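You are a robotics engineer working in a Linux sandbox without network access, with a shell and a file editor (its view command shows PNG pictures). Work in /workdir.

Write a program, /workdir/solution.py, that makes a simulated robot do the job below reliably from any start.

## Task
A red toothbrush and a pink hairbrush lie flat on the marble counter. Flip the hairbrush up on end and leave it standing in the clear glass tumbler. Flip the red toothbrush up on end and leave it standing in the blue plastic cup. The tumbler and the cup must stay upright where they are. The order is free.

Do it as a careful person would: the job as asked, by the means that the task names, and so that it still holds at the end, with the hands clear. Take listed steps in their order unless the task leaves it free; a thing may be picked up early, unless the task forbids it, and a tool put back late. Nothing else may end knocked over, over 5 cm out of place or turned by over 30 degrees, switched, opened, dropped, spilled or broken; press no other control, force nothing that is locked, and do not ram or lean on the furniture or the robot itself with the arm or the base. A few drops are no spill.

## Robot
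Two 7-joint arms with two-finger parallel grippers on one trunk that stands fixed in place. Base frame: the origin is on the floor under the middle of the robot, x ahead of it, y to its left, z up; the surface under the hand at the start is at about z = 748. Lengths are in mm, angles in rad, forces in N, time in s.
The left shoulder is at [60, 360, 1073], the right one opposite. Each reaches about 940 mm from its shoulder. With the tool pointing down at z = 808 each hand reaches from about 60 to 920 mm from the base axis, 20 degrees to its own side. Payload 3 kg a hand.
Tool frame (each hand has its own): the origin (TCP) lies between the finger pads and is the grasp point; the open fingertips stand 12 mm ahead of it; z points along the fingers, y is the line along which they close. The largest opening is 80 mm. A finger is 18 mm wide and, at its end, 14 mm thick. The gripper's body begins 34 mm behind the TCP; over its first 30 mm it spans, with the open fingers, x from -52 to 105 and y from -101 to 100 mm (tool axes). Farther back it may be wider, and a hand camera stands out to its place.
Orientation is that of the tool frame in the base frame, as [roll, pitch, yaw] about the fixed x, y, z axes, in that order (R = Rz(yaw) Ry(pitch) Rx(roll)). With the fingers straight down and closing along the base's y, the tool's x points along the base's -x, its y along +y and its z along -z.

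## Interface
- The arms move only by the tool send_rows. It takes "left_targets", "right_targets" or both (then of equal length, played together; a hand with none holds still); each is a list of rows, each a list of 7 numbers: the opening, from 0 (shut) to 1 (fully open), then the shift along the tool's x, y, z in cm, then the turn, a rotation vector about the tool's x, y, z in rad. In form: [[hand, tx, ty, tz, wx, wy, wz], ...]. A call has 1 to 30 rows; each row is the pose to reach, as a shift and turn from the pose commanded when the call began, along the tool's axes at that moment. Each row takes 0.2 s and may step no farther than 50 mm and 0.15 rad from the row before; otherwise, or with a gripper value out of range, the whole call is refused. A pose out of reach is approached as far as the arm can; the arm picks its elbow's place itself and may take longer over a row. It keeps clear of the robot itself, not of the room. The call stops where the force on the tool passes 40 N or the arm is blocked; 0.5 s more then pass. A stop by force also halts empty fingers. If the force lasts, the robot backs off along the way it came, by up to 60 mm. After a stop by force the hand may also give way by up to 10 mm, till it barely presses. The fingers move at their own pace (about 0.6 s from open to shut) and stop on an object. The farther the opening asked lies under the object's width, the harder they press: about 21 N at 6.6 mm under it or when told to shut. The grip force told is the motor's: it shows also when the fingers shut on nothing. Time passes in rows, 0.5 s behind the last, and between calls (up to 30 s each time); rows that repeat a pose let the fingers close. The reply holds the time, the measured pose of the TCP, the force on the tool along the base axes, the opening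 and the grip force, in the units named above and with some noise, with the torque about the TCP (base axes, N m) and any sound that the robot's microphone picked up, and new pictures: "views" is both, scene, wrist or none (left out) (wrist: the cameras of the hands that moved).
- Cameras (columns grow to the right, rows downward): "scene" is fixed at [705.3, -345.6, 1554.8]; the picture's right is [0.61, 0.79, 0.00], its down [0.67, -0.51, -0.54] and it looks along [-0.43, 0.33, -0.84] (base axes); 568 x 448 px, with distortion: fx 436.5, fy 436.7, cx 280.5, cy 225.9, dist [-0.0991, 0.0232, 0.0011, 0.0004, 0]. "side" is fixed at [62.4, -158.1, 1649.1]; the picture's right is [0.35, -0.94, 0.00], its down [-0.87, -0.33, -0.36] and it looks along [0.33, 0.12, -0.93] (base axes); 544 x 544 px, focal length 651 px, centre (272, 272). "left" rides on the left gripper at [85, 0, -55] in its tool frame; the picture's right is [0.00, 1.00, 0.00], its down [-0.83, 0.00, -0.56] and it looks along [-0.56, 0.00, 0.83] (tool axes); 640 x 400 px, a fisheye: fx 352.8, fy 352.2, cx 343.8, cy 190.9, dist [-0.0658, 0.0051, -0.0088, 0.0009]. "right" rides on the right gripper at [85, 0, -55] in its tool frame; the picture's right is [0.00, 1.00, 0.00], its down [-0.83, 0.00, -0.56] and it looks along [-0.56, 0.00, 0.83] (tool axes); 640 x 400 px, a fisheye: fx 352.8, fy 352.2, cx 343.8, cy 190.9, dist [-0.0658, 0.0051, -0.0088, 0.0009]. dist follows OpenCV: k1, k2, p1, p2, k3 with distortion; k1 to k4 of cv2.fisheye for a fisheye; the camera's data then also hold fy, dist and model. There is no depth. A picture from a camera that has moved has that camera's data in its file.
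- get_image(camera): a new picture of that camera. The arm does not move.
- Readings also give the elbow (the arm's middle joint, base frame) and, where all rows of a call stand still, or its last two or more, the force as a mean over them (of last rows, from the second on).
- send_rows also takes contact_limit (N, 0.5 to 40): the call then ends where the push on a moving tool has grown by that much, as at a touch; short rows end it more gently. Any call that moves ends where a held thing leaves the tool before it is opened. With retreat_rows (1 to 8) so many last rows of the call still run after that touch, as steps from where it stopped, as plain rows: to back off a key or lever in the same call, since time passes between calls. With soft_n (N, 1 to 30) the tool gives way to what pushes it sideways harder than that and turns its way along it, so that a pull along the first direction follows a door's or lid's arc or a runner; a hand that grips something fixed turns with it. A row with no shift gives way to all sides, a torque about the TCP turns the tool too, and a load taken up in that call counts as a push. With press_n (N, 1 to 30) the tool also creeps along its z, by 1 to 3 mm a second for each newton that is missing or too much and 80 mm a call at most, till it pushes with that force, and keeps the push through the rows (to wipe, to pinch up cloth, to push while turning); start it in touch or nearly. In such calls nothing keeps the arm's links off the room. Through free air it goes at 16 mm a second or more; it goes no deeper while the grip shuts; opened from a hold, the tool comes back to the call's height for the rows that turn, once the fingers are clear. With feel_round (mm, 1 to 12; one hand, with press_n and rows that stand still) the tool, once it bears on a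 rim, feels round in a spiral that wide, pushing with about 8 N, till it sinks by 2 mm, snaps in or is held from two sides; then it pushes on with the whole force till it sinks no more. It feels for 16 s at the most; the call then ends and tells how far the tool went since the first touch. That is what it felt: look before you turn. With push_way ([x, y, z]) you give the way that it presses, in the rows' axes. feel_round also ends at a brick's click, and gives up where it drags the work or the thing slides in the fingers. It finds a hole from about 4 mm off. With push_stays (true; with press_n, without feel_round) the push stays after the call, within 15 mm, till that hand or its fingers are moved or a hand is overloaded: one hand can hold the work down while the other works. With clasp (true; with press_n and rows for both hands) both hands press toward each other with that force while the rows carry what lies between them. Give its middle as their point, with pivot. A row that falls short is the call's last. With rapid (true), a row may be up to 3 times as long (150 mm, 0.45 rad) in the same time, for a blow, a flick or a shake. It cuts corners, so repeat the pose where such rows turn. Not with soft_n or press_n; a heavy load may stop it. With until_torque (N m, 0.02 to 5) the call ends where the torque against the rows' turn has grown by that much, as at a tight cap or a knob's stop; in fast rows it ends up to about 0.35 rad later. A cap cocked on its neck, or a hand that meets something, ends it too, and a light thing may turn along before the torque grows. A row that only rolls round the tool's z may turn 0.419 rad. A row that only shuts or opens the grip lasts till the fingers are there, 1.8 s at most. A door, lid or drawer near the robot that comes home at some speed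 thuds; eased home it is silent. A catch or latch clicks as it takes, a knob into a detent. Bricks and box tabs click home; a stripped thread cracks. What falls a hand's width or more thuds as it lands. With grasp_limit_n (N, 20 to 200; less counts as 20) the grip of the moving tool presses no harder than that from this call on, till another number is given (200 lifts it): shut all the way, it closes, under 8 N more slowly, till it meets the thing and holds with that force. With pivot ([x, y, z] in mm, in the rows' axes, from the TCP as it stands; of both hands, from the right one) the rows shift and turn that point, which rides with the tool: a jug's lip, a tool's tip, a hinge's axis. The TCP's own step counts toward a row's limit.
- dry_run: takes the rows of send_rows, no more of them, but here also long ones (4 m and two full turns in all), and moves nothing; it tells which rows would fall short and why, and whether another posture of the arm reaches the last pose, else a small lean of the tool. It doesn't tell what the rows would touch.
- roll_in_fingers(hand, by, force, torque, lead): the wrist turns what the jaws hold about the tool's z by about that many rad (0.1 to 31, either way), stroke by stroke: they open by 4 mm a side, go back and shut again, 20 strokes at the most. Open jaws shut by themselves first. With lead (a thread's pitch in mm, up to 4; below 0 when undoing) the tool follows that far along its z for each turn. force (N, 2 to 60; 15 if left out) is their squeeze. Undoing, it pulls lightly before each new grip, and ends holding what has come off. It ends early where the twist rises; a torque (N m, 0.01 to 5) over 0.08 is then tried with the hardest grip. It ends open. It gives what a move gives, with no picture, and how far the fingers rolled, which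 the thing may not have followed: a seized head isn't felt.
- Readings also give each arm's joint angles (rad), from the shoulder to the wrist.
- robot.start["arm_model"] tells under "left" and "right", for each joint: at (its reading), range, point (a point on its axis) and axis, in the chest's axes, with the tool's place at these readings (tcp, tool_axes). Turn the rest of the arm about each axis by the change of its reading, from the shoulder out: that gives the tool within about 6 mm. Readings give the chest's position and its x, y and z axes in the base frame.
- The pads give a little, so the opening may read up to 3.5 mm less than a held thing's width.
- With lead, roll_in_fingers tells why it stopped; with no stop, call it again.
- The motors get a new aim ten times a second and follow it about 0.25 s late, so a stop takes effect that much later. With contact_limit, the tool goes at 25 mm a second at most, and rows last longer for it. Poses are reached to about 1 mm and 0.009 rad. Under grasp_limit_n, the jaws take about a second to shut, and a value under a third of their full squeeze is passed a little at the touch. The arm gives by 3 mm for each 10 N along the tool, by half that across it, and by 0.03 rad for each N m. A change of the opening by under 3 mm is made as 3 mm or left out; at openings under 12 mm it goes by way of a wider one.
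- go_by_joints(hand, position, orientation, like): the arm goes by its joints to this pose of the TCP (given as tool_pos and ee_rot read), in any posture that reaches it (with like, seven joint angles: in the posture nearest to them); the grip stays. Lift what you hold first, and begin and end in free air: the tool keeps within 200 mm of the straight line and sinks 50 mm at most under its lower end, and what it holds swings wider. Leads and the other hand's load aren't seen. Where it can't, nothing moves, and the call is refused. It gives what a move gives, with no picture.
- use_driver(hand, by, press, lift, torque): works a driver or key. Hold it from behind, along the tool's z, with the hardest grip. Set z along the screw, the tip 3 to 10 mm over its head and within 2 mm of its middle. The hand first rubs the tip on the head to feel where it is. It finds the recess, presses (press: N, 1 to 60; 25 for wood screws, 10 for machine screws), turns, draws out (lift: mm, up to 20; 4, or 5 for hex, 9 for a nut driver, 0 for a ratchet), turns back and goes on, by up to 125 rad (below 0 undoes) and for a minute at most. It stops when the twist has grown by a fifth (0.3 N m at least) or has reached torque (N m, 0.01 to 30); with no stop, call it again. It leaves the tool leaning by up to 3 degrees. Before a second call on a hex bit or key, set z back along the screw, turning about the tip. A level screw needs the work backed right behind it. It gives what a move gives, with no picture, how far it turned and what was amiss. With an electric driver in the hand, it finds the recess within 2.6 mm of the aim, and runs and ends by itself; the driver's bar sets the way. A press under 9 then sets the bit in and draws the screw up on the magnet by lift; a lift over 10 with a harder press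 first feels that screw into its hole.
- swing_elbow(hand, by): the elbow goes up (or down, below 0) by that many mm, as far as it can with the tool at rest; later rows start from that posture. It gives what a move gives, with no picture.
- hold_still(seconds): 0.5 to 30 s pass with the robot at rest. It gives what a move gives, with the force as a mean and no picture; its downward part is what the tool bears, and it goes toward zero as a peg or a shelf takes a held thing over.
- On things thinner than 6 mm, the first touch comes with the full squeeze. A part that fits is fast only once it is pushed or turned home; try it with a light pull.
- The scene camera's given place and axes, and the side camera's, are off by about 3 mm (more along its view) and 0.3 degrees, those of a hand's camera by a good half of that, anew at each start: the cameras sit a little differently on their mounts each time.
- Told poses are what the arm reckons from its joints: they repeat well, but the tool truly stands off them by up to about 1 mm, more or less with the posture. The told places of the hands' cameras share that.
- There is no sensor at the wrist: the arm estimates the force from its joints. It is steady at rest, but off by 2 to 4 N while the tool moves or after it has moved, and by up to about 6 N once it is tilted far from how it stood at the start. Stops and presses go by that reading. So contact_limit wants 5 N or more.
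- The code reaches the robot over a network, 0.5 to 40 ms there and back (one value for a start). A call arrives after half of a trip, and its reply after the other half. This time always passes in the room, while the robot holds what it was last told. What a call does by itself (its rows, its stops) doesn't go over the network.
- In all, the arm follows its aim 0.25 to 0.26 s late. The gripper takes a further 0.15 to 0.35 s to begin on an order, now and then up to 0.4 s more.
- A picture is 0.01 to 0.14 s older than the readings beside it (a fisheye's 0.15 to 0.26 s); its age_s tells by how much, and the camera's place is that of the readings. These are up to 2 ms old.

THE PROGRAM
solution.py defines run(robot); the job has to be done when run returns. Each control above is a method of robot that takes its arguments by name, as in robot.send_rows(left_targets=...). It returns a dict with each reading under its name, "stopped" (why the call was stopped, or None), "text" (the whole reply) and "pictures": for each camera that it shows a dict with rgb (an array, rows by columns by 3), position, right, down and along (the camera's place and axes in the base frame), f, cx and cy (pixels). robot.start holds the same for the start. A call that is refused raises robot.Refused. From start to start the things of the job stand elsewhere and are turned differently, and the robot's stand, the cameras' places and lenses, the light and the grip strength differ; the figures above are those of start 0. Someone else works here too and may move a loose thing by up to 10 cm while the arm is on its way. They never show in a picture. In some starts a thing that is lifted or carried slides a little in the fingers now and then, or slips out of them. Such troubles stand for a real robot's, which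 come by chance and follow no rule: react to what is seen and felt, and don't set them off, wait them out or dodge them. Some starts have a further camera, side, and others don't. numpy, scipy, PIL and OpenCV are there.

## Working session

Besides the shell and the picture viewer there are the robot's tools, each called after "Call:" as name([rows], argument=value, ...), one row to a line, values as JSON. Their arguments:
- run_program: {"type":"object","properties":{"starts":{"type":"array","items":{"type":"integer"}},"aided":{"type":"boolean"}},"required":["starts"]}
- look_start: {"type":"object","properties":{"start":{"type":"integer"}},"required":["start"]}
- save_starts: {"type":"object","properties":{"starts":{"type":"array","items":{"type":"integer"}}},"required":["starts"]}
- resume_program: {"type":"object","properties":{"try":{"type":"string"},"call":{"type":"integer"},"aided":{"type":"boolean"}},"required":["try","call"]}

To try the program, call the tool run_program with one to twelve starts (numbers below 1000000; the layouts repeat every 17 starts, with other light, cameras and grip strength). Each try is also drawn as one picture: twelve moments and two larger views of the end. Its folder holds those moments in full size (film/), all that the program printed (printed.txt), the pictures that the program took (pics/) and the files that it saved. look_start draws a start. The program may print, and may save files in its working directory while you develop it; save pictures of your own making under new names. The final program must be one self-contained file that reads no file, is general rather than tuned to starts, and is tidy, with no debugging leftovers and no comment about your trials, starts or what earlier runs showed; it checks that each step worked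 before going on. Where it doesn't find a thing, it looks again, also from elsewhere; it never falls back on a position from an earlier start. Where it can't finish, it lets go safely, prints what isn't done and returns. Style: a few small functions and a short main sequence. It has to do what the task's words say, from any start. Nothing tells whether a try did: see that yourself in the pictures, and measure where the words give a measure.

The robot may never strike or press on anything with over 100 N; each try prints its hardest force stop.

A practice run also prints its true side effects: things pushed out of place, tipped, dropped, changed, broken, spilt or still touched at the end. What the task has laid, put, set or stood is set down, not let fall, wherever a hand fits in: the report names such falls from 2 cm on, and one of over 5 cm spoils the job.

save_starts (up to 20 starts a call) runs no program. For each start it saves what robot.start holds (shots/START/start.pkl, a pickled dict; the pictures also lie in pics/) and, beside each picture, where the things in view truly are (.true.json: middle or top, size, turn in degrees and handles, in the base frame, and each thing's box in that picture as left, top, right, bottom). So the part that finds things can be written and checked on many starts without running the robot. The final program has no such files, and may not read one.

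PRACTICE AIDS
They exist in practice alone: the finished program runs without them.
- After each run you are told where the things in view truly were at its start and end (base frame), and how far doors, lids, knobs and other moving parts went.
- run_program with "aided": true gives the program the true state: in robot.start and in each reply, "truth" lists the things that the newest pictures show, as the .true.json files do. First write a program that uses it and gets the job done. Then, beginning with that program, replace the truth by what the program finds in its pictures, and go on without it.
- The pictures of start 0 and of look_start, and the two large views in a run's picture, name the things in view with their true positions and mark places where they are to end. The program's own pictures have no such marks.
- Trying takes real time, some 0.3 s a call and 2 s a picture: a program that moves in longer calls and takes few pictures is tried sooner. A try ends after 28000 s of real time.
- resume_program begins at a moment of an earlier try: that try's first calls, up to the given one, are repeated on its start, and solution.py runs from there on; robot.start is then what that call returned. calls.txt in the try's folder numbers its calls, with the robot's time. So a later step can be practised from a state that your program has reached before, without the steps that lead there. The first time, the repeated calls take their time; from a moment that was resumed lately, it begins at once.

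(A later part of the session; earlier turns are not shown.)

```bash
cd /workdir && sed -n 1,420p solution.py
```

```text
"""Stand the toothbrush in the plastic cup and the hairbrush in the tumbler.

Lengths are in mm, angles in rad, poses are 4x4 matrices in the base frame. A brush's own frame
has its origin at the end of the handle, x toward the head and z toward the bristles.
"""
from dataclasses import dataclass, replace
from functools import cached_property
from itertools import islice, product

import cv2
import numpy as np
from scipy.spatial.distance import cdist
from scipy.spatial.transform import Rotation

COUNTER = 748.0
UP = np.array([0.0, 0.0, 1.0])
OTHER = {"left": "right", "right": "left"}
FULL_OPENING = 80.0
MIN_GAP = 5.0
ARM_GAP = 45.0


@dataclass(frozen=True, eq=False)
class Cup:
    name: str
    rim: float          # outer radius at the top
    foot: float         # outer radius at the bottom
    height: float
    floor: float        # height of the inside of the bottom
    colour: str
    clear: bool         # only the rim shows
    beds = (np.eye(4),)

    @cached_property
    def skin(self):
        """Small spheres that make up what shows of the cup, by colour."""
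        if self.clear:
            return {self.colour: ring(self.rim - 1.5, self.height - 1, 2.3)}
        wall = [ring(np.interp(z, (0, self.height), (self.foot, self.rim)) - 3.5, z, 3.8)
                for z in np.linspace(3.5, self.height - 3.5, 19)]
        return {self.colour: np.vstack(wall + [ring(radius, 0, 5) for radius in (4, 11, 18)])}


@dataclass(frozen=True, eq=False)
class Brush:
    name: str
    cup: Cup
    outline: tuple      # rows of x, half width, half thickness
    bristles: tuple     # spheres (x, y, z, radius) that cover them
    tuft: tuple         # spheres that make up what shows of them
    colours: tuple      # of the handle's grip, and of the bristles and whatever else is left
    coloured: tuple     # the stretch of x that has the first colour
    rests: tuple        # the ways it can lie, the usual one first: roll and pitch in degrees, height of the origin
    holds: tuple        # where to hold it for standing it up: when it lies on a face, and when on an edge
    handles: tuple      # where else it can be held to shift it
    tilts: tuple        # leans of the hand toward the head, in degrees
    opening: float
    play: float         # how far it may turn from square between the pads
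    tip_gap: float      # between the fingertips and the counter
    clearance: float    # height over the grasp at which the fingers are still above it
    heel: float         # how far off the cup's middle the handle's end is set
    spare: float        # height over the cup's floor at which it is let go, lest it be levered out of the fingers
    lean: float         # lean from upright at which it is let go, in degrees
    repose: float       # lean at which it rests on the rim, in degrees

    @property
    def length(self):
        return self.outline[-1][0]

    def half_size(self, x):
        stations, widths, heights = np.transpose(self.outline)
        return np.interp(x, stations, widths), np.interp(x, stations, heights)

    def stations(self, lying):
        return self.holds[int(abs(lying[2, 1]) > 0.7)]

    @cached_property
    def beds(self):
        """Its resting poses, with the middle over the origin."""
        return [motion((-self.length / 2, 0, height), (0, -np.radians(pitch), 0)) @ rolled(np.radians(roll))
                for roll, pitch, height in self.rests]

    @cached_property
    def skin(self):
        """Small spheres that make up the brush, by colour."""
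        first, second = [], list(self.tuft)
        for x in np.arange(3, self.length - 2, 2.5):
            width, height = self.half_size(x)
            radius = min(height, x, self.length - x)
            spare = max(width - radius, 0)
            part = first if self.coloured[0] <= x <= self.coloured[1] else second
            part += [(x, y, 0, radius) for y in np.linspace(-spare, spare, int(spare / 4) + 2)]
        return dict(zip(self.colours, (np.array(first), np.array(second, float))))

    @cached_property
    def balls(self):
        """A few spheres (x, y, z, radius) that cover the brush."""
        rows = list(self.bristles)
        for x in np.linspace(8, self.length - 8, 13):
            width, height = self.half_size(x)
            rows += [(x, y, 0, height + 2) for y in {-max(width - height - 2, 0), max(width - height - 2, 0)}]
        return np.array(rows, float)


TUMBLER = Cup("tumbler", rim=39.5, foot=35.0, height=92.0, floor=12.0, colour="line", clear=True)
BEAKER = Cup("plastic cup", rim=36.5, foot=28.0, height=100.0, floor=4.0, colour="blue", clear=False)
TOOTHBRUSH = Brush(
    "toothbrush", BEAKER,
    outline=((0, 4, 4), (8, 6.5, 5.5), (55, 7.5, 6), (96, 5.5, 5), (150, 3.8, 3.5), (162, 6, 3), (190, 5, 3)),
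    bristles=((168, 0, 7, 8), (182, 0, 7, 8)),
    tuft=tuple((x, 0, 7, 5.5) for x in range(164, 184, 3)),
    colours=("red", "white"), coloured=(25, 96),
    rests=((0, 0, 5),), holds=((139, 145, 129),), handles=(85, 55, 25, 174, 10), tilts=(8, 2, 16, 28),
    opening=34.0, play=0.015, tip_gap=0.3, clearance=25.0, heel=11.5, spare=7.0, lean=18.0, repose=29.0)
HAIRBRUSH = Brush(
    "hairbrush", TUMBLER,
    outline=((0, 4, 4), (4, 10, 7), (12, 13.5, 9), (50, 14.5, 9), (98, 12, 8), (122, 27, 8), (168, 34, 8),
             (210, 30, 8), (226, 19, 8), (234, 4, 6)),
    bristles=tuple((x, y, 18, 17) for x in (155, 182, 209) for y in (-11, 11)),
    tuft=tuple((177 + x, y, 8, 12) for y, reach in ((-15, 20), (-8, 31), (0, 33), (8, 31), (15, 20))
               for x in np.linspace(-reach, reach, 9)),
    colours=("pink", "black"), coloured=(0, 234),
    rests=((0, 0, 9), (116, 7, 12), (-116, 7, 12), (180, 0, 30)),
    holds=((168, 150, 136), (124, 116)), handles=(85, 55, 25), tilts=(0, 8, -8),
    opening=80.0, play=0.04, tip_gap=3.0, clearance=45.0, heel=15.0, spare=5.0, lean=25.0, repose=35.0)
BRUSHES, CUPS = (TOOTHBRUSH, HAIRBRUSH), (BEAKER, TUMBLER)

# The cloth lies against the wall on the right. These are measured from its near right corner.
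CLOTH = "cloth"
CLOTH_SIZE = 285.0
FRONT_EDGE = -262.0
BASIN_MIDDLE, BASIN_RADII, BASIN_DEPTH = np.array([200.0, 922.0]), np.array([175.0, 208.0]), 140.0
TAP_AND_DRAIN = np.array([(285, 1046, 125, 45), (330, 1078, 122, 45), (380, 1106, 110, 65), (375, 1116, 40, 55),
                          (296, 909, -150, 25)], float)


class Setback(Exception):
    """A step did not work; the job goes on with a new look."""


# ---------------------------------------------------------------- geometry

def unit(v):
    return v / np.maximum(np.linalg.norm(v, axis=-1, keepdims=True), 1e-9)


def heading(angle):
    return np.stack([np.cos(angle), np.sin(angle), np.zeros_like(angle)], -1)


def ring(radius, height, thickness):
    """Overlapping spheres on a level circle."""
    angles = np.linspace(0, 2 * np.pi, int(5 * radius / thickness) + 1, endpoint=False)
    return np.c_[radius * heading(angles) + height * UP, np.full(len(angles), thickness)]


def frame(origin, x, z):
    """Poses from an origin and two square unit axes; all three may be arrays of them."""
    origin, x, z = np.broadcast_arrays(origin, x, z)
    pose = np.zeros(origin.shape[:-1] + (4, 4))
    pose[..., :3, :] = np.stack([x, np.cross(z, x), z, origin], -1)
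    pose[..., 3, 3] = 1
    return pose


def motion(shift=(0, 0, 0), turn=(0, 0, 0)):
    """Poses from a shift and a rotation vector, or from arrays of them."""
    axes = Rotation.from_rotvec(turn).as_matrix()
    return frame(np.asarray(shift, float), axes[..., 0], axes[..., 2])


def raised(pose, height):
    return motion(height * UP) @ pose


def rolled(angle):
    return motion(turn=(angle, 0, 0))


def squared(lying):
    """A lying brush's pose once the jaws have rolled it square to them."""
    roll = np.arctan2(lying[2, 1], lying[2, 2])
    return lying @ rolled(np.round(roll / (np.pi / 2)) * np.pi / 2 - roll)


def level_frame(lying, station):
    """A level frame at a point on a lying brush's axis."""
    return frame(lying[:3, 3] + station * lying[:3, 0], unit(lying[:3, 0] * (1, 1, 0)), UP)


def carried(poses, points):
    """The points (m, 3) as each of the poses places them."""
    return points @ np.swapaxes(poses[..., :3, :3], -1, -2) + poses[..., None, :3, 3]


def placed(poses, balls):
    """The spheres (m, 4) as each of the poses places them."""
    centres = carried(poses, balls[:, :3])
    return np.concatenate([centres, np.broadcast_to(balls[:, 3:], centres.shape[:-1] + (1,))], -1)


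def step_between(a, b):
    """Shift and rotation vector that lead from pose a to pose b, in a's axes."""
    change = np.linalg.inv(a) @ b
    return change[..., :3, 3], Rotation.from_matrix(change[..., :3, :3]).as_rotvec()


def blend(a, b, share):
    shift, turn = step_between(a, b)
    return a @ motion(shift * share, turn * share)


def ball_gap(balls, others):
    """Least gap from each set of spheres (n, m, 4) to the other spheres (k, 4)."""
    flat = balls.reshape(-1, 4)
    gaps = (cdist(flat[:, :3], others[:, :3]) - others[:, 3]).min(1) - flat[:, 3]
    return gaps.reshape(balls.shape[:-1]).min(-1)


def standing_pose(brush, cup_pose, toward, lean, heel, height):
    """The brush in or over its cup, leaning toward a heading with its back first."""
    out = heading(np.asarray(toward, float))
    origin = cup_pose[:3, 3] - heel * out + (brush.cup.floor + height) * UP
    return frame(origin, np.sin(lean) * out + np.cos(lean) * UP, np.sin(lean) * UP - np.cos(lean) * out)


def ends(thing, poses):
    """Both ends of a brush, or twice the middle of a cup's foot."""
    return carried(poses, np.array([[0, 0, 0], [getattr(thing, "length", 0), 0, 0]]))


def apart(thing, a, b):
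    """How far the thing's ends lie apart in two poses."""
    return np.linalg.norm(ends(thing, a) - ends(thing, b), axis=-1).max(-1)


def off_basin(places, points):
    """How far points lie from the basin's middle, seen from above; its rim is at 1."""
    if CLOTH not in places:
        return np.ones(points.shape[:-1])
    return np.linalg.norm((points[..., :2] - places[CLOTH][:2, 3] - BASIN_MIDDLE) / BASIN_RADII, axis=-1)


def inland(places, points):
    """How far points lie from the counter's front edge and the basin; below zero they are over a drop."""
    edge = places[CLOTH][0, 3] + FRONT_EDGE if CLOTH in places else 0
    return np.minimum(points[..., 0] - edge, (off_basin(places, points) - 1) * BASIN_RADII.min())


def sunk(pose):
    """The basin's depth for a pose down in it, else zero."""
    return BASIN_DEPTH if pose[2, 3] < COUNTER - 20 else 0.0


def upright(pose):
    return pose[2, 0] > 0.55


def stands(places, brush):
    """Whether the brush stands on the bottom of its cup."""
    if brush not in places or brush.cup not in places:
        return False
    x, y, z = places[brush][:3, 3] - places[brush.cup][:3, 3]
    return upright(places[brush]) and np.hypot(x, y) < brush.cup.rim and z < brush.cup.floor + 25


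# ---------------------------------------------------------------- the robot

CAMERA = frame(np.array([85.0, 0, -55]), np.array([0.0, 1, 0]), unit(np.array([-0.56, 0, 0.83])))
MAST = np.array([(-120, 0, z, 45) for z in range(780, 1700, 70)], float)
NOTHING = np.zeros((0, 4))
BACKMOST = -1.05    # of the second joint: the elbow is not to go far behind the robot
PARKED = np.array([0.0, -0.75, 0.0, 2.35, 0.0, 1.65, 0.0])
ALOFT = np.array([0.0, -0.75, 0.0, 2.0, 0.0, 1.95, 0.0])
SEEDS = np.array([(swing, 0.1, 0.4 - swing, 2.2, roll, 1.4, turn)
                  for swing, roll, turn in product((-0.5, 0.3, 1.0), (-1.4, 0.0, 1.4), (-2.2, 0.6))])


def hand_balls(opening):
    """Spheres that cover the gripper, in the tool frame."""
    rows = [(x, y, -43, 9) for x in (-10, 10) for y in np.linspace(-93, 93, 13)]
    rows += [(0, y, z, 21) for y in np.linspace(-81, 81, 7) for z in (-62, -86)]
    rows += [(-41, y, z, 15) for y in (-6, 6) for z in (-53, -68)]
    rows += [(89, 0, -65, 22), (62, 0, -79, 10), (40, 0, -87, 10), (0, 0, -105, 38), (0, 0, -140, 52)]
    for side in (-1, 1):
        rows += [(0, side * y, -112, 18) for y in (55, 85)]
        rows += [(0, side * (opening / 2 + y), z, r) for y, z, r in ((7, 3, 10), (14, -11, 10), (19, -26, 12))]
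    return np.array(rows, float)


class Arm:
    """Kinematics and shape of one arm, and the grasps it has tried; postures come in arrays (n, 7)."""

    def __init__(self, model, chest):
        self.tried = []
        self.at = np.array(model["at"])
        self.low, self.high = np.transpose(model["range"])
        self.low[1] = BACKMOST
        self.points = np.array(model["point"]) + chest
        self.axes = unit(np.array(model["axis"]))
        x, _, z = unit(np.array(model["tool_axes"]))
        self.tool = frame(np.array(model["tcp"]) + chest, unit(x - z * (x @ z)), z)
        _, shoulder, upper, elbow, wrist, _, flange = self.points
        housing = flange + z * ((wrist - flange) @ z)
        back = self.axes[4] * np.sign(self.axes[4] @ (elbow - wrist))
        inward = -np.sign(shoulder[1]) * self.axes[5]
        self.column = np.array([(*shoulder[:2], z, r) for z, r in ((790, 88), (880, 75), (970, 75), (1073, 100))])
        self.shape = [(link, np.array([(*centre, radius) for centre, radius in balls])) for link, balls in (
            (2, [(shoulder + (upper - shoulder) * share, 75) for share in (0.35, 0.65)]),
            (3, [(upper, 70), (elbow + 50 * self.axes[3], 68), (elbow - 50 * self.axes[3], 68)]),
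            (5, [(wrist + back * far, 70) for far in (384, 300, 220)]
             + [(wrist + back * far + inward * aside, radius)
                for far, aside, radius in ((150, 60, 52), (80, 80, 50), (0, 75, 66))]),
            (6, [(wrist, 66), (housing, 62), (housing - 35 * z, 56), (housing + 35 * z, 56)]))]

    def links(self, postures):
        """How far each link, the base first, is moved from where the model has it."""
        moves = [np.tile(np.eye(4), (len(postures), 1, 1))]
        for angle, axis, point in zip((postures - self.at).T, self.axes, self.points):
            turn = motion(turn=np.outer(angle, axis))
            turn[:, :3, 3] = point - turn[:, :3, :3] @ point
            moves.append(moves[-1] @ turn)
        return np.stack(moves, 1)

    def tool_poses(self, postures):
        return self.links(postures)[:, 7] @ self.tool

    def balls(self, postures, hand):
        """Spheres that cover the moving links, and last the hand's, in each posture."""
        links = self.links(postures)
        parts = [placed(links[:, link], balls) for link, balls in self.shape]
        return np.concatenate(parts + [placed(links[:, 7] @ self.tool, hand)], 1)

    def solve(self, poses, postures, rounds):
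        """The postures for these tool poses that least joint motion leads to, and which got there."""
        for _ in range(rounds):
            links = self.links(postures)
            tools, turns = links[:, 7] @ self.tool, links[:, :7, :3, :3]
            axes = np.einsum("njab,jb->nja", turns, self.axes)
            points = np.einsum("njab,jb->nja", turns, self.points) + links[:, :7, :3, 3]
            jacobian = np.concatenate([np.cross(axes, tools[:, None, :3, 3] - points) / 300, axes], 2)
            twist = Rotation.from_matrix(poses[..., :3, :3] @ np.swapaxes(tools[:, :3, :3], 1, 2)).as_rotvec()
            error = np.c_[(poses[..., :3, 3] - tools[:, :3, 3]) / 300, twist]
            square = np.swapaxes(jacobian, 1, 2) @ jacobian + 1e-3 * np.eye(6)
            step = (jacobian @ np.linalg.solve(square, error[..., None]))[..., 0]
            step /= np.maximum(1, np.abs(step).max(1, keepdims=True) / 0.5)
            postures = np.clip(postures + step, self.low + 0.04, self.high - 0.04)
        return postures, np.linalg.norm(error, axis=1) < 0.005


class Room:
    """What a moving arm has to keep clear of.

    A wall bounds the counter on the right, and bottles stand along its back. It counts as free only as
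    far as the things and the cloth lie on it, and the basin only while a brush lies in it. Until something
    has been seen, a cup may stand anywhere.
    """

    def __init__(self, places, without=(), extra=NOTHING):
        spots = np.vstack([(735, -525, 0)] + [
            pose[:3, 3] + (CLOTH_SIZE - 15, 0, 0) if thing == CLOTH else ends(thing, pose) + (50, -15, 0)
            for thing, pose in places.items() if not sunk(pose)])
        self.far_limit, self.right_limit = spots[:, 0].max(), spots[:, 1].min()
        self.floor = COUNTER - 12 if places else COUNTER + BEAKER.height
        self.places, self.basin_open = places, any(map(sunk, places.values()))
        here = {thing: pose for thing, pose in places.items() if thing not in without}
        self.cups = [(cup, here[cup][:2, 3]) for cup in CUPS if cup in here]
        shapes = {CLOTH: TAP_AND_DRAIN, TOOTHBRUSH: TOOTHBRUSH.balls, HAIRBRUSH: HAIRBRUSH.balls}
        self.balls = np.vstack([MAST, extra] + [placed(here[key], shapes[key]) for key in shapes if key in here])

    def gap(self, balls):
        """Least gap between each set of spheres (n, m, 4) and the room."""
        x, y, z, radius = np.moveaxis(balls, -1, 0)
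        gaps = [np.minimum(z - self.floor, self.far_limit - x), y - self.right_limit]
        if self.basin_open:
            across, down = off_basin(self.places, balls) * BASIN_RADII.min(), np.maximum(COUNTER - z, 0)
            gaps[0] = np.maximum(gaps[0], BASIN_RADII.min() - np.cbrt(across ** 3 + down ** 3))
        for cup, middle in self.cups:
            out, over = np.hypot(x - middle[0], y - middle[1]) - cup.rim, z - COUNTER - cup.height
            gaps.append(np.hypot(np.maximum(out, 0), np.maximum(over, 0)) + np.minimum(np.maximum(out, over), 0))
        return np.minimum((np.min(gaps, 0) - radius).min(-1), ball_gap(balls, self.balls))

    def arm_gap(self, arm, postures, hand):
        """Least gap of the arm, in each posture, to the room and to its own column."""
        balls = arm.balls(postures, hand)
        return np.minimum(self.gap(balls), ball_gap(balls[:, 8:], arm.column) - 10)


class Rig:
    """The robot with its latest readings."""

    def __init__(self, robot):
        self.robot, self.now = robot, robot.start
        chest = np.array(robot.start["chest position"])
        self.arms = {hand: Arm(robot.start["arm_model"][hand], chest) for hand in OTHER}
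        self.opening = {hand: FULL_OPENING for hand in OTHER}

    def pose(self, hand):
        axes = Rotation.from_euler("xyz", self.now[hand + "_ee_rot"]).as_matrix()
        return frame(np.array(self.now[hand + "_tool_pos"]), axes[:, 0], axes[:, 2])

    def posture(self, hand):
        return np.array(self.now[hand + "_joint angles"])

    def width(self, hand):
        return self.now[hand + "_width"]

    def holds(self, hand):
        slipped = "left the tool" in (self.now.get("stopped") or "")
        return self.opening[hand] == 0 and self.width(hand) > 2.5 and not slipped

    def body(self, hand, postures=None, pad=0.0):
        """Spheres (k, 4) that cover an arm as it stands, or in all of the given postures."""
        arm = self.arms[hand]
        postures = self.posture(hand) if postures is None else postures
        moving = arm.balls(np.atleast_2d(postures), hand_balls(self.width(hand))).reshape(-1, 4)
        return np.vstack([arm.column + (0, 0, 0, pad / 2), moving + (0, 0, 0, pad)])

    def send(self, hand, rows, **options):
        share = self.opening[hand] / FULL_OPENING
```

```bash
cd /workdir && sed -n 420,830p solution.py
```

```text
        share = self.opening[hand] / FULL_OPENING
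        self.now = self.robot.send_rows(**{hand + "_targets": [[share, *map(float, row)] for row in rows]}, **options)
        return not self.now["stopped"]

    def grip(self, hand, opening):
        self.opening[hand] = opening
        self.send(hand, np.zeros((5, 6)))

    def slide(self, hand, pose, step=15.0, **options):
        """Move the tool straight to a pose; tell whether it got there unhindered."""
        shift, turn = step_between(self.pose(hand), pose)
        count = int(np.clip(np.ceil(max(np.linalg.norm(shift) / step, np.linalg.norm(turn) / 0.08)), 1, 29))
        shares = np.r_[np.arange(1, count + 1) / count, 1]
        free = self.send(hand, np.outer(shares, np.r_[shift / 10, turn]), **options)
        shift, turn = step_between(self.pose(hand), pose)
        return free and np.linalg.norm(shift) < 5 and np.linalg.norm(turn) < 0.05

    def swing(self, hand, route, stride=1.3):
        """Move the arm by its joints through the postures of a route, in shorter moves where refused."""
        for goal in route:
            start = self.posture(hand)
            count = int(np.ceil((np.abs(goal - start).max() - 0.03) / stride))
            postures = np.linspace(start, goal, count + 1)
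            for posture, pose in list(zip(postures, self.arms[hand].tool_poses(postures)))[1:]:
                try:
                    self.now = self.robot.go_by_joints(
                        hand=hand, position=pose[:3, 3].tolist(), like=posture.tolist(),
                        orientation=Rotation.from_matrix(pose[:3, :3]).as_euler("xyz").tolist())
                except self.robot.Refused as refusal:
                    if stride < 0.2:
                        raise Setback(f"the {hand} arm was refused its way: {refusal}")
                    self.swing(hand, [posture], stride / 3)
                if self.opening[hand] == 0 and not self.holds(hand):
                    raise Setback("the brush slipped out of the fingers")
                if self.now["stopped"]:
                    raise Setback(f"the {hand} arm was stopped: {self.now['stopped']}")


# ---------------------------------------------------------------- seeing

GOOD_MATCH = {TUMBLER: 0.4, BEAKER: 0.7, TOOTHBRUSH: 0.6, HAIRBRUSH: 0.65}


def ramp(value, low, high):
    return np.clip((value - low) / (high - low), 0, 1)


def colour_maps(rgb):
    """How much each pixel looks like each colour of the things, judged against the beige counter."""
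    logs = np.log(cv2.GaussianBlur(rgb.astype(np.float32), (0, 0), 0.8) + 5)
    red, blue, light = logs[..., 0] - logs[..., 1], logs[..., 2] - logs[..., 1], logs[..., 1]
    beige = (np.abs(red - 0.13) < 0.15) & (np.abs(blue + 0.33) < 0.17) & (light > 3.4)
    red, blue, light = (part - (np.median(part[beige]) if beige.any() else usual)
                        for part, usual in ((red, 0.13), (blue, -0.33), (light, 4.4)))
    groove = cv2.morphologyEx(light, cv2.MORPH_BLACKHAT, np.ones((7, 7)))
    line = ramp(groove, 0.07, 0.22) * ramp(light + groove, -1.1, -0.7)
    least = np.minimum.reduce
    maps = {"red": least([ramp(red, 0.12, 0.42), ramp(red - blue, -0.05, 0.2)]),
            "pink": least([ramp(red, 0.07, 0.25), ramp(blue, 0.05, 0.23), ramp(red - blue, 0.4, 0.2)]),
            "blue": least([ramp(blue - red, 0.25, 0.55), ramp(red + blue, 0.08, 0.2), ramp(light, -0.1, -0.4)]),
            "white": least([ramp(blue, 0.03, 0.13), ramp(blue, 0.45, 0.33), ramp(red, 0.12, 0.04)]),
            "black": least([ramp(light, -0.6, -1.1), ramp(blue, 0.0, 0.1), ramp(blue, 0.5, 0.4)]),
            "cloth": least([ramp(blue - red, 0.6, 0.9), ramp(red + blue, 0.2, 0.1), ramp(light, -1.0, -0.6)]),
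            "line": cv2.GaussianBlur(cv2.dilate(line, np.ones((3, 3))), (0, 0), 1)}
    return {name: share.astype(np.float32) for name, share in maps.items()}


class View:
    """One picture, with the parts of the robot that may hide things in it."""

    def __init__(self, picture, screens):
        self.picture, self.screens, self.origin = picture, screens, picture["position"]
        self.axes = np.array([picture[axis] for axis in ("right", "down", "along")])
        self.colours = colour_maps(picture["rgb"])

    def pixels(self, points):
        """Columns and rows of the points, and which of them lie in the picture."""
        picture = self.picture
        x, y, z = np.moveaxis(((points - self.origin) @ self.axes.T).astype(np.float32), -1, 0)
        k = [float(value) for value in picture.get("dist", np.zeros(5))]
        if picture.get("model") == "fisheye":
            off_axis = np.hypot(x, y) + 1e-6
            angle = np.arctan2(off_axis, z)
            square = angle * angle
            scale = angle / off_axis * (1 + square * (k[0] + square * (k[1] + square * (k[2] + square * k[3]))))
            u, v, ahead = x * scale, y * scale, angle < 1.1
        else:
            x, y = x / np.maximum(z, 1), y / np.maximum(z, 1)
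            square = np.minimum(x * x + y * y, 2)
            scale = 1 + square * (k[0] + square * (k[1] + square * k[4])) + 2 * (k[2] * y + k[3] * x)
            u, v, ahead = x * scale + k[3] * square, y * scale + k[2] * square, square < 1.2
        u, v = u * picture["f"] + picture["cx"], v * picture.get("fy", picture["f"]) + picture["cy"]
        rows, columns, _ = picture["rgb"].shape
        return u, v, ahead & (u > 1) & (v > 1) & (u < columns - 2) & (v < rows - 2)

    def sample(self, colours, points):
        """The share of each colour at the points (n, m, 3)."""
        u, v, _ = self.pixels(points)
        return np.array([cv2.remap(self.colours[colour], u.astype(np.float32), v.astype(np.float32),
                                   cv2.INTER_LINEAR, borderMode=cv2.BORDER_REPLICATE) for colour in colours])

    def shows(self, points, screens=NOTHING, reach=np.inf):
        """Which of the points (m, 3) are in the picture and not hidden."""
        reach = np.minimum(reach, np.linalg.norm(points - self.origin, axis=1))
        return self.pixels(points)[2] & (first_hit(self.origin, points, np.vstack([self.screens, screens])) > reach)

    def weight(self, points):
        """Views count most from 300 mm: nearer, the shapes are too crude; farther, the camera's place is."""
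        square = ((points - self.origin) ** 2).sum(-1) / 300 ** 2
        return np.minimum(square, 1) / (1 + square)


def first_hit(origin, points, balls):
    """How far from the origin the ray through each point first meets one of the spheres."""
    centres = (balls[:, :3] - origin).astype(np.float32)
    along = unit(points - origin).astype(np.float32) @ centres.T
    chord = along ** 2 - ((centres ** 2).sum(1) - balls[:, 3] ** 2).astype(np.float32)
    depth = along - np.sqrt(np.maximum(chord, 0))
    return np.where((chord > 0) & (depth > 0), depth, np.inf).min(1, initial=np.inf)


def pattern(thing, pose, origin, count=700):
    """What a thing looks like from a point.

    Returns probe points on and around it in its own frame, how far off its surface is met on the way to
    each, and for each of its colours a weight that is positive where it should show and negative elsewhere.
    """
    skin = np.vstack(list(thing.skin.values()))
    random = np.random.default_rng(0)
    balls = random.choice(skin, count)
    origin = carried(np.linalg.inv(pose), origin[None])[0]
    aside = unit(np.cross(balls[:, :3] - origin, random.normal(size=(count, 3))))
    probes = balls[:, :3] + aside * random.uniform(0, balls[:, 3:] + 11)
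    depths = np.array([first_hit(origin, probes, part) for part in thing.skin.values()])
    inside = np.isfinite(depths) & (depths == depths.min(0))
    outside = ~inside & (np.isinf(depths.min(0)) | (np.arange(len(depths)) == 0)[:, None])
    weights = inside / (inside.sum(1, keepdims=True) + 5) - outside / (outside.sum(1, keepdims=True) + 5)
    return probes, depths.min(0), weights * np.array([1.0, 0.6])[:len(weights), None]


class Likeness:
    """Rates how well poses near a given one agree with the views; 1 is a perfect match."""

    def __init__(self, views, thing, pose, screens):
        self.colours, self.parts, self.seen, total = list(thing.skin), [], 0.0, 1e-6
        for view in views:
            probes, depths, weights = pattern(thing, pose, view.origin)
            points = carried(pose, probes)
            shown = view.shows(points, screens, depths)
            share = np.maximum(weights[:, shown], 0).sum() / np.maximum(weights, 0).sum()
            if share > 0.1:
                weights = weights[:, shown] * view.weight(points.mean(0))
                self.parts.append((view, probes[shown], weights))
                self.seen, total = max(self.seen, share), total + np.maximum(weights, 0).sum()
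        self.total = total

    def __call__(self, poses):
        return sum((np.einsum("cnm,cm->n", view.sample(self.colours, carried(poses, probes)), weights)
                    for view, probes, weights in self.parts), np.zeros(len(poses))) / self.total


@dataclass
class Sighting:
    pose: np.ndarray
    match: float        # agreement with the pictures, up to 1
    evidence: float     # grows with the match and with how much is seen from how near
    sure: bool


def likeliest(sightings):
    return max(sightings, key=lambda sighting: sighting.evidence)


def fit(views, thing, pose, spread, screens, pivot):
    """Refine a pose, by shifts and turns of about the given spread in the axes of the pivot."""
    random, local = np.random.default_rng(0), np.linalg.inv(pivot) @ pose
    mean, scatter = np.zeros(6), np.eye(6)
    for turn in range(15):
        if turn % 5 == 0:
            likeness = Likeness(views, thing, pose, screens)
            if not likeness.parts:
                break
        steps = random.multivariate_normal(mean, scatter, 60) * (np.array(spread) > 0)
        steps[0] = mean
        poses = pivot @ motion(*np.hsplit(steps * spread, 2)) @ local
        best = steps[np.argsort(0.004 * (steps ** 2).sum(1) - likeness(poses))[:10]]
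        scatter = 0.35 * scatter + 0.065 * (best - mean).T @ (best - mean)
        mean = best.mean(0)
        pose = pivot @ motion(*np.hsplit(mean * spread, 2)) @ local
    match = likeness(pose[None])[0]
    evidence = (match - 0.25) * likeness.total
    return Sighting(pose, match, evidence, match > 0.3 and evidence > 0.04 and likeness.seen > 0.3)


GRID = 3.0
PLAN_VIEW = np.stack(np.meshgrid(np.arange(150, 1050, GRID), np.arange(-720, 800, GRID), 0, indexing="ij"), -1)[:, :, 0]


def plan_maps(views, colours, height):
    """The colours on a level plane over the counter, as all views together show them."""
    points = PLAN_VIEW + (COUNTER + height) * UP
    coarse = points[2::5, 2::5]
    sums, total = 0, 0.02
    for view in views:
        shown = view.shows(coarse.reshape(-1, 3)).reshape(coarse.shape[:2]) * view.weight(coarse)
        weight = cv2.resize(cv2.erode(shown, np.ones((2, 2))), points.shape[1::-1])
        sums, total = sums + weight * view.sample(colours, points), total + weight
    return (sums / total).astype(np.float32)


def resting_guesses(views, places, thing, bed, count):
    """The likeliest poses of a thing that rests in a given way, from a search of the whole counter or basin."""
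    is_brush = thing in BRUSHES
    probes, _, weights = pattern(thing, bed, 3000 * UP, 3000)
    maps = plan_maps(views, list(thing.skin), ends(thing, bed)[:, 2].mean() + (3 if is_brush else thing.height))
    turns = motion(turn=np.outer(np.arange(0, 2 * np.pi, np.pi / 24) if is_brush else [0], UP)) @ bed
    scores = np.zeros((len(turns), *maps.shape[1:]), np.float32)
    for score, cells in zip(scores, np.rint(carried(turns, probes)[..., :2] / GRID).astype(int)):
        reach = np.abs(cells).max()
        for colour, weight in zip(maps, weights):
            kernel = np.zeros((2 * reach + 1,) * 2, np.float32)
            np.add.at(kernel, tuple((cells + reach).T), weight)
            score += cv2.filter2D(colour, -1, kernel, borderType=cv2.BORDER_CONSTANT)
    borne = (off_basin(places, PLAN_VIEW) < 0.8) == (bed[2, 3] < 0)
    best, guesses = np.where(borne, scores.max(0), -1), []
    for _ in range(count):
        cell = np.unravel_index(best.argmax(), best.shape)
        guesses.append(motion(PLAN_VIEW[cell] + COUNTER * UP) @ turns[scores[:, cell[0], cell[1]].argmax()])
        best[np.linalg.norm(PLAN_VIEW - PLAN_VIEW[cell], axis=-1) < 40] = -1
    return guesses


def standing_guesses(views, brush, cup_pose, screens, bed, count):
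    """The likeliest poses of a brush that leans in its cup, on the side on which it lies in the bed."""
    poses = standing_pose(brush, cup_pose, np.arange(0, 2 * np.pi, np.pi / 10), np.radians(brush.repose),
                          brush.heel + 5, 2) @ rolled(np.arctan2(bed[2, 1], bed[2, 2]))
    scores = [Likeness(views, brush, pose, screens)(pose[None])[0] for pose in poses]
    return list(poses[np.argsort(scores)[-count:]])


def screens_of(places, thing):
    """Spheres that cover the other things that may hide this one."""
    solid = {BEAKER: BEAKER.skin["blue"], TOOTHBRUSH: TOOTHBRUSH.balls, HAIRBRUSH: HAIRBRUSH.balls}
    return np.vstack([NOTHING] + [placed(places[other], balls) for other, balls in solid.items()
                                  if other in places and other is not thing])


def settle(views, thing, guess, screens):
    """Refine a guess in those ways in which the thing can move where it rests."""
    if thing in CUPS:
        return fit(views, thing, guess, (6, 6, 0, 0, 0, 0), screens, guess)
    if upright(guess):
        return fit(views, thing, guess, (4, 5, 5, 0.4, 0.08, 0.1), screens, guess @ motion((thing.length / 2, 0, 0)))
    return fit(views, thing, guess, (7, 6, 0, 0, 0, 0.08), screens, level_frame(guess, thing.length / 2))


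def best_of(views, thing, guesses, screens):
    """The best sighting that the guesses lead to; a lying brush is also tried end for end."""
    best = likeliest(settle(views, thing, guess, screens) for guess in guesses)
    if thing in CUPS or upright(best.pose):
        return best
    middle = level_frame(best.pose, np.mean(thing.coloured))
    reverse = middle @ motion(turn=np.pi * UP) @ np.linalg.inv(middle) @ best.pose
    return likeliest([best, settle(views, thing, reverse, screens)])


def search(views, places, thing, screens, bed):
    """The best sighting anywhere of a thing that rests on a given side."""
    guesses = resting_guesses(views, places, thing, bed, 4)
    if thing in BRUSHES and thing.cup in places:
        guesses += standing_guesses(views, thing, places[thing.cup], screens, bed, 3)
    return best_of(views, thing, guesses, screens)


def locate(views, places, thing):
    """The best sighting of a thing, sought first where it last was and then anywhere; a sure one is noted."""
    screens, sightings = screens_of(places, thing), []
    if thing in places:
        sightings.append(best_of(views, thing, [places[thing]], screens))
        shows = sightings[0].match > 0.43 * GOOD_MATCH[thing]
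        if thing in CUPS and shows and apart(thing, sightings[0].pose, places[thing]) < 9:
            return replace(sightings[0], sure=True)
    in_basin = [raised(bed, -BASIN_DEPTH) for bed in thing.beds if thing in BRUSHES]
    for beds in (thing.beds[:1], thing.beds[1:], in_basin):
        if not any(sighting.sure and sighting.match > GOOD_MATCH[thing] for sighting in sightings):
            sightings += [search(views, places, thing, screens, bed) for bed in beds]
    best = likeliest(sightings)
    if best.sure:
        places[thing] = best.pose
    return best


def find_held(views, brush, tool, hold, screens):
    """A held brush's pose; it may have slid or swivelled between the finger pads."""
    sightings = []
    for swivel in (0, 0.25, -0.25, 0.5, -0.5, 0.8, -0.8):
        guess = tool @ motion(turn=(0, swivel, 0)) @ hold
        sightings.append(fit(views, brush, guess, (2, 0.7, 1.5, 0.06, 0.08, brush.play), screens, tool))
        if sightings[0].match > 0.85 * GOOD_MATCH[brush]:
            break
    return likeliest(sightings)


def locate_cloth(views, places):
    """Note the cloth's near right corner, if the cloth shows."""
    mask = (plan_maps(views, ["cloth"], 2)[0] > 0.5).astype(np.uint8)
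    count, _, boxes, _ = cv2.connectedComponentsWithStats(cv2.morphologyEx(mask, cv2.MORPH_OPEN, np.ones((5, 5))))
    if count > 1:
        column, row, _, _, area = max(boxes[1:], key=lambda box: box[4])
        if area * GRID ** 2 > 150 ** 2:
            places[CLOTH] = motion(PLAN_VIEW[row, column] + COUNTER * UP)


# ---------------------------------------------------------------- planning

HOVER = 120.0


@dataclass
class Plan:
    """One pick and the put that follows it."""
    brush: Brush
    hand: str
    grasp: np.ndarray       # tool pose on the lying brush
    hold: np.ndarray        # the brush's pose in the tool frame
    above: np.ndarray       # posture over the grasp
    goal: np.ndarray        # the brush's pose where it is let go
    cost: float
    sweep: np.ndarray       # postures that the arm passes
    carry: list = None      # route to the pose over the cup; none if the brush is only shifted

    @property
    def toward(self):
        """The heading toward which the standing brush leans."""
        return np.arctan2(self.goal[1, 0], self.goal[0, 0])


def follow(arm, room, postures, poses, hand):
    """Lead the arm from each posture along its row of tool poses (n, k, 4, 4).

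    Returns the postures (n, k, 7) and a cost, which is infinite where the way is not open.
    """
    track, cost, gap = [], np.zeros(len(postures)), np.full(len(postures), np.inf)
    for k in range(poses.shape[1]):
        live = np.isfinite(cost)
        postures = postures.copy()
        if live.any():
            postures[live], reached = arm.solve(poses[live, k], postures[live], 6 if k else 24)
            cost[np.flatnonzero(live)[~reached]] = np.inf
        live = np.isfinite(cost)
        if live.any():
            gap[live] = np.minimum(gap[live], room.arm_gap(arm, postures[live], hand))
            cost[gap < MIN_GAP] = np.inf
        track.append(postures)
    track = np.stack(track, 1)
    slack = np.minimum(track - arm.low, arm.high - track).min((1, 2))
    cost[np.abs(np.diff(track, axis=1)).max((1, 2), initial=0) > 0.7] = np.inf
    return track, cost + np.maximum(0, 35 - gap) / 10 + 6 * np.maximum(0, 0.4 - slack)


def ways(arm, room, poses, hand, near, seeds=SEEDS):
    """For rows of tool poses, all open ways as (cost, row, postures), the best first."""
    rows = np.flatnonzero(room.gap(placed(poses, hand)).min(1) >= MIN_GAP)
    if not len(rows):
        return []
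    seeds = np.vstack([near, seeds])
    rows, seeds = np.repeat(rows, len(seeds)), np.tile(seeds, (len(rows), 1))
    track, cost = follow(arm, room, seeds, poses[rows], hand)
    cost += 0.25 * np.linalg.norm(track[:, 0] - near, axis=1)
    return [(cost[i], rows[i], track[i]) for i in np.argsort(cost) if np.isfinite(cost[i])]


def passed(route):
    """Closely spaced postures along a route."""
    return np.vstack([np.linspace(a, b, int(np.abs(b - a).max() / 0.07) + 2) for a, b in zip(route, route[1:])])


def find_route(arm, room, start, end, hand, tries=0):
    """Postures that lead from start to end by straight joint moves, or None.

    The plain detours come first, then so many by way of scattered postures.
    """
    both = np.array([start, end])
    at_ends = room.arm_gap(arm, both, hand).min() - 2
    detours = [[]]
    for height in (70, 170):
        first, last = arm.solve(raised(arm.tool_poses(both), height), both, 12)[0]
        detours += [[last], [first], [first, last]]
    random = np.random.default_rng(0)
    scattered = random.dirichlet((1, 1, 1), tries) @ (start, end, PARKED) + random.normal(0, 0.35, (tries, 7))
    for via in [PARKED, *np.clip(scattered, arm.low + 0.1, arm.high - 0.1)]:
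        detours += [[via], [first, via], [via, last], [first, via, last]]
    for needed in (25.0, 8.0) if tries else (25.0,):
        for detour in detours:
            if room.arm_gap(arm, passed([start, *detour, end]), hand).min() >= min(needed, at_ends):
                return [*detour, end]
    return None


def thinned(balls, cell=45.0):
    """Fewer spheres in place of many that overlap."""
    balls = balls[np.argsort(-balls[:, 3])]
    return balls[np.unique(np.floor(balls[:, :3] / cell), axis=0, return_index=True)[1]]


def plan_look(arm, room, start, targets, screens=NOTHING, side=UP):
    """A posture from which the hand's camera has a free view of the targets, best from that side, or None."""
    turn, rise, distance, roll = np.transpose(list(product(
        np.arange(0, 2 * np.pi, np.pi / 6), np.radians((28, 45, 65)), (330, 450, 600), (1, -1))))
    out = np.cos(rise)[:, None] * heading(turn) + np.outer(np.sin(rise), UP)
    cameras = frame(targets.mean(0) + distance[:, None] * out, roll[:, None] * heading(turn + np.pi / 2), -out)
```

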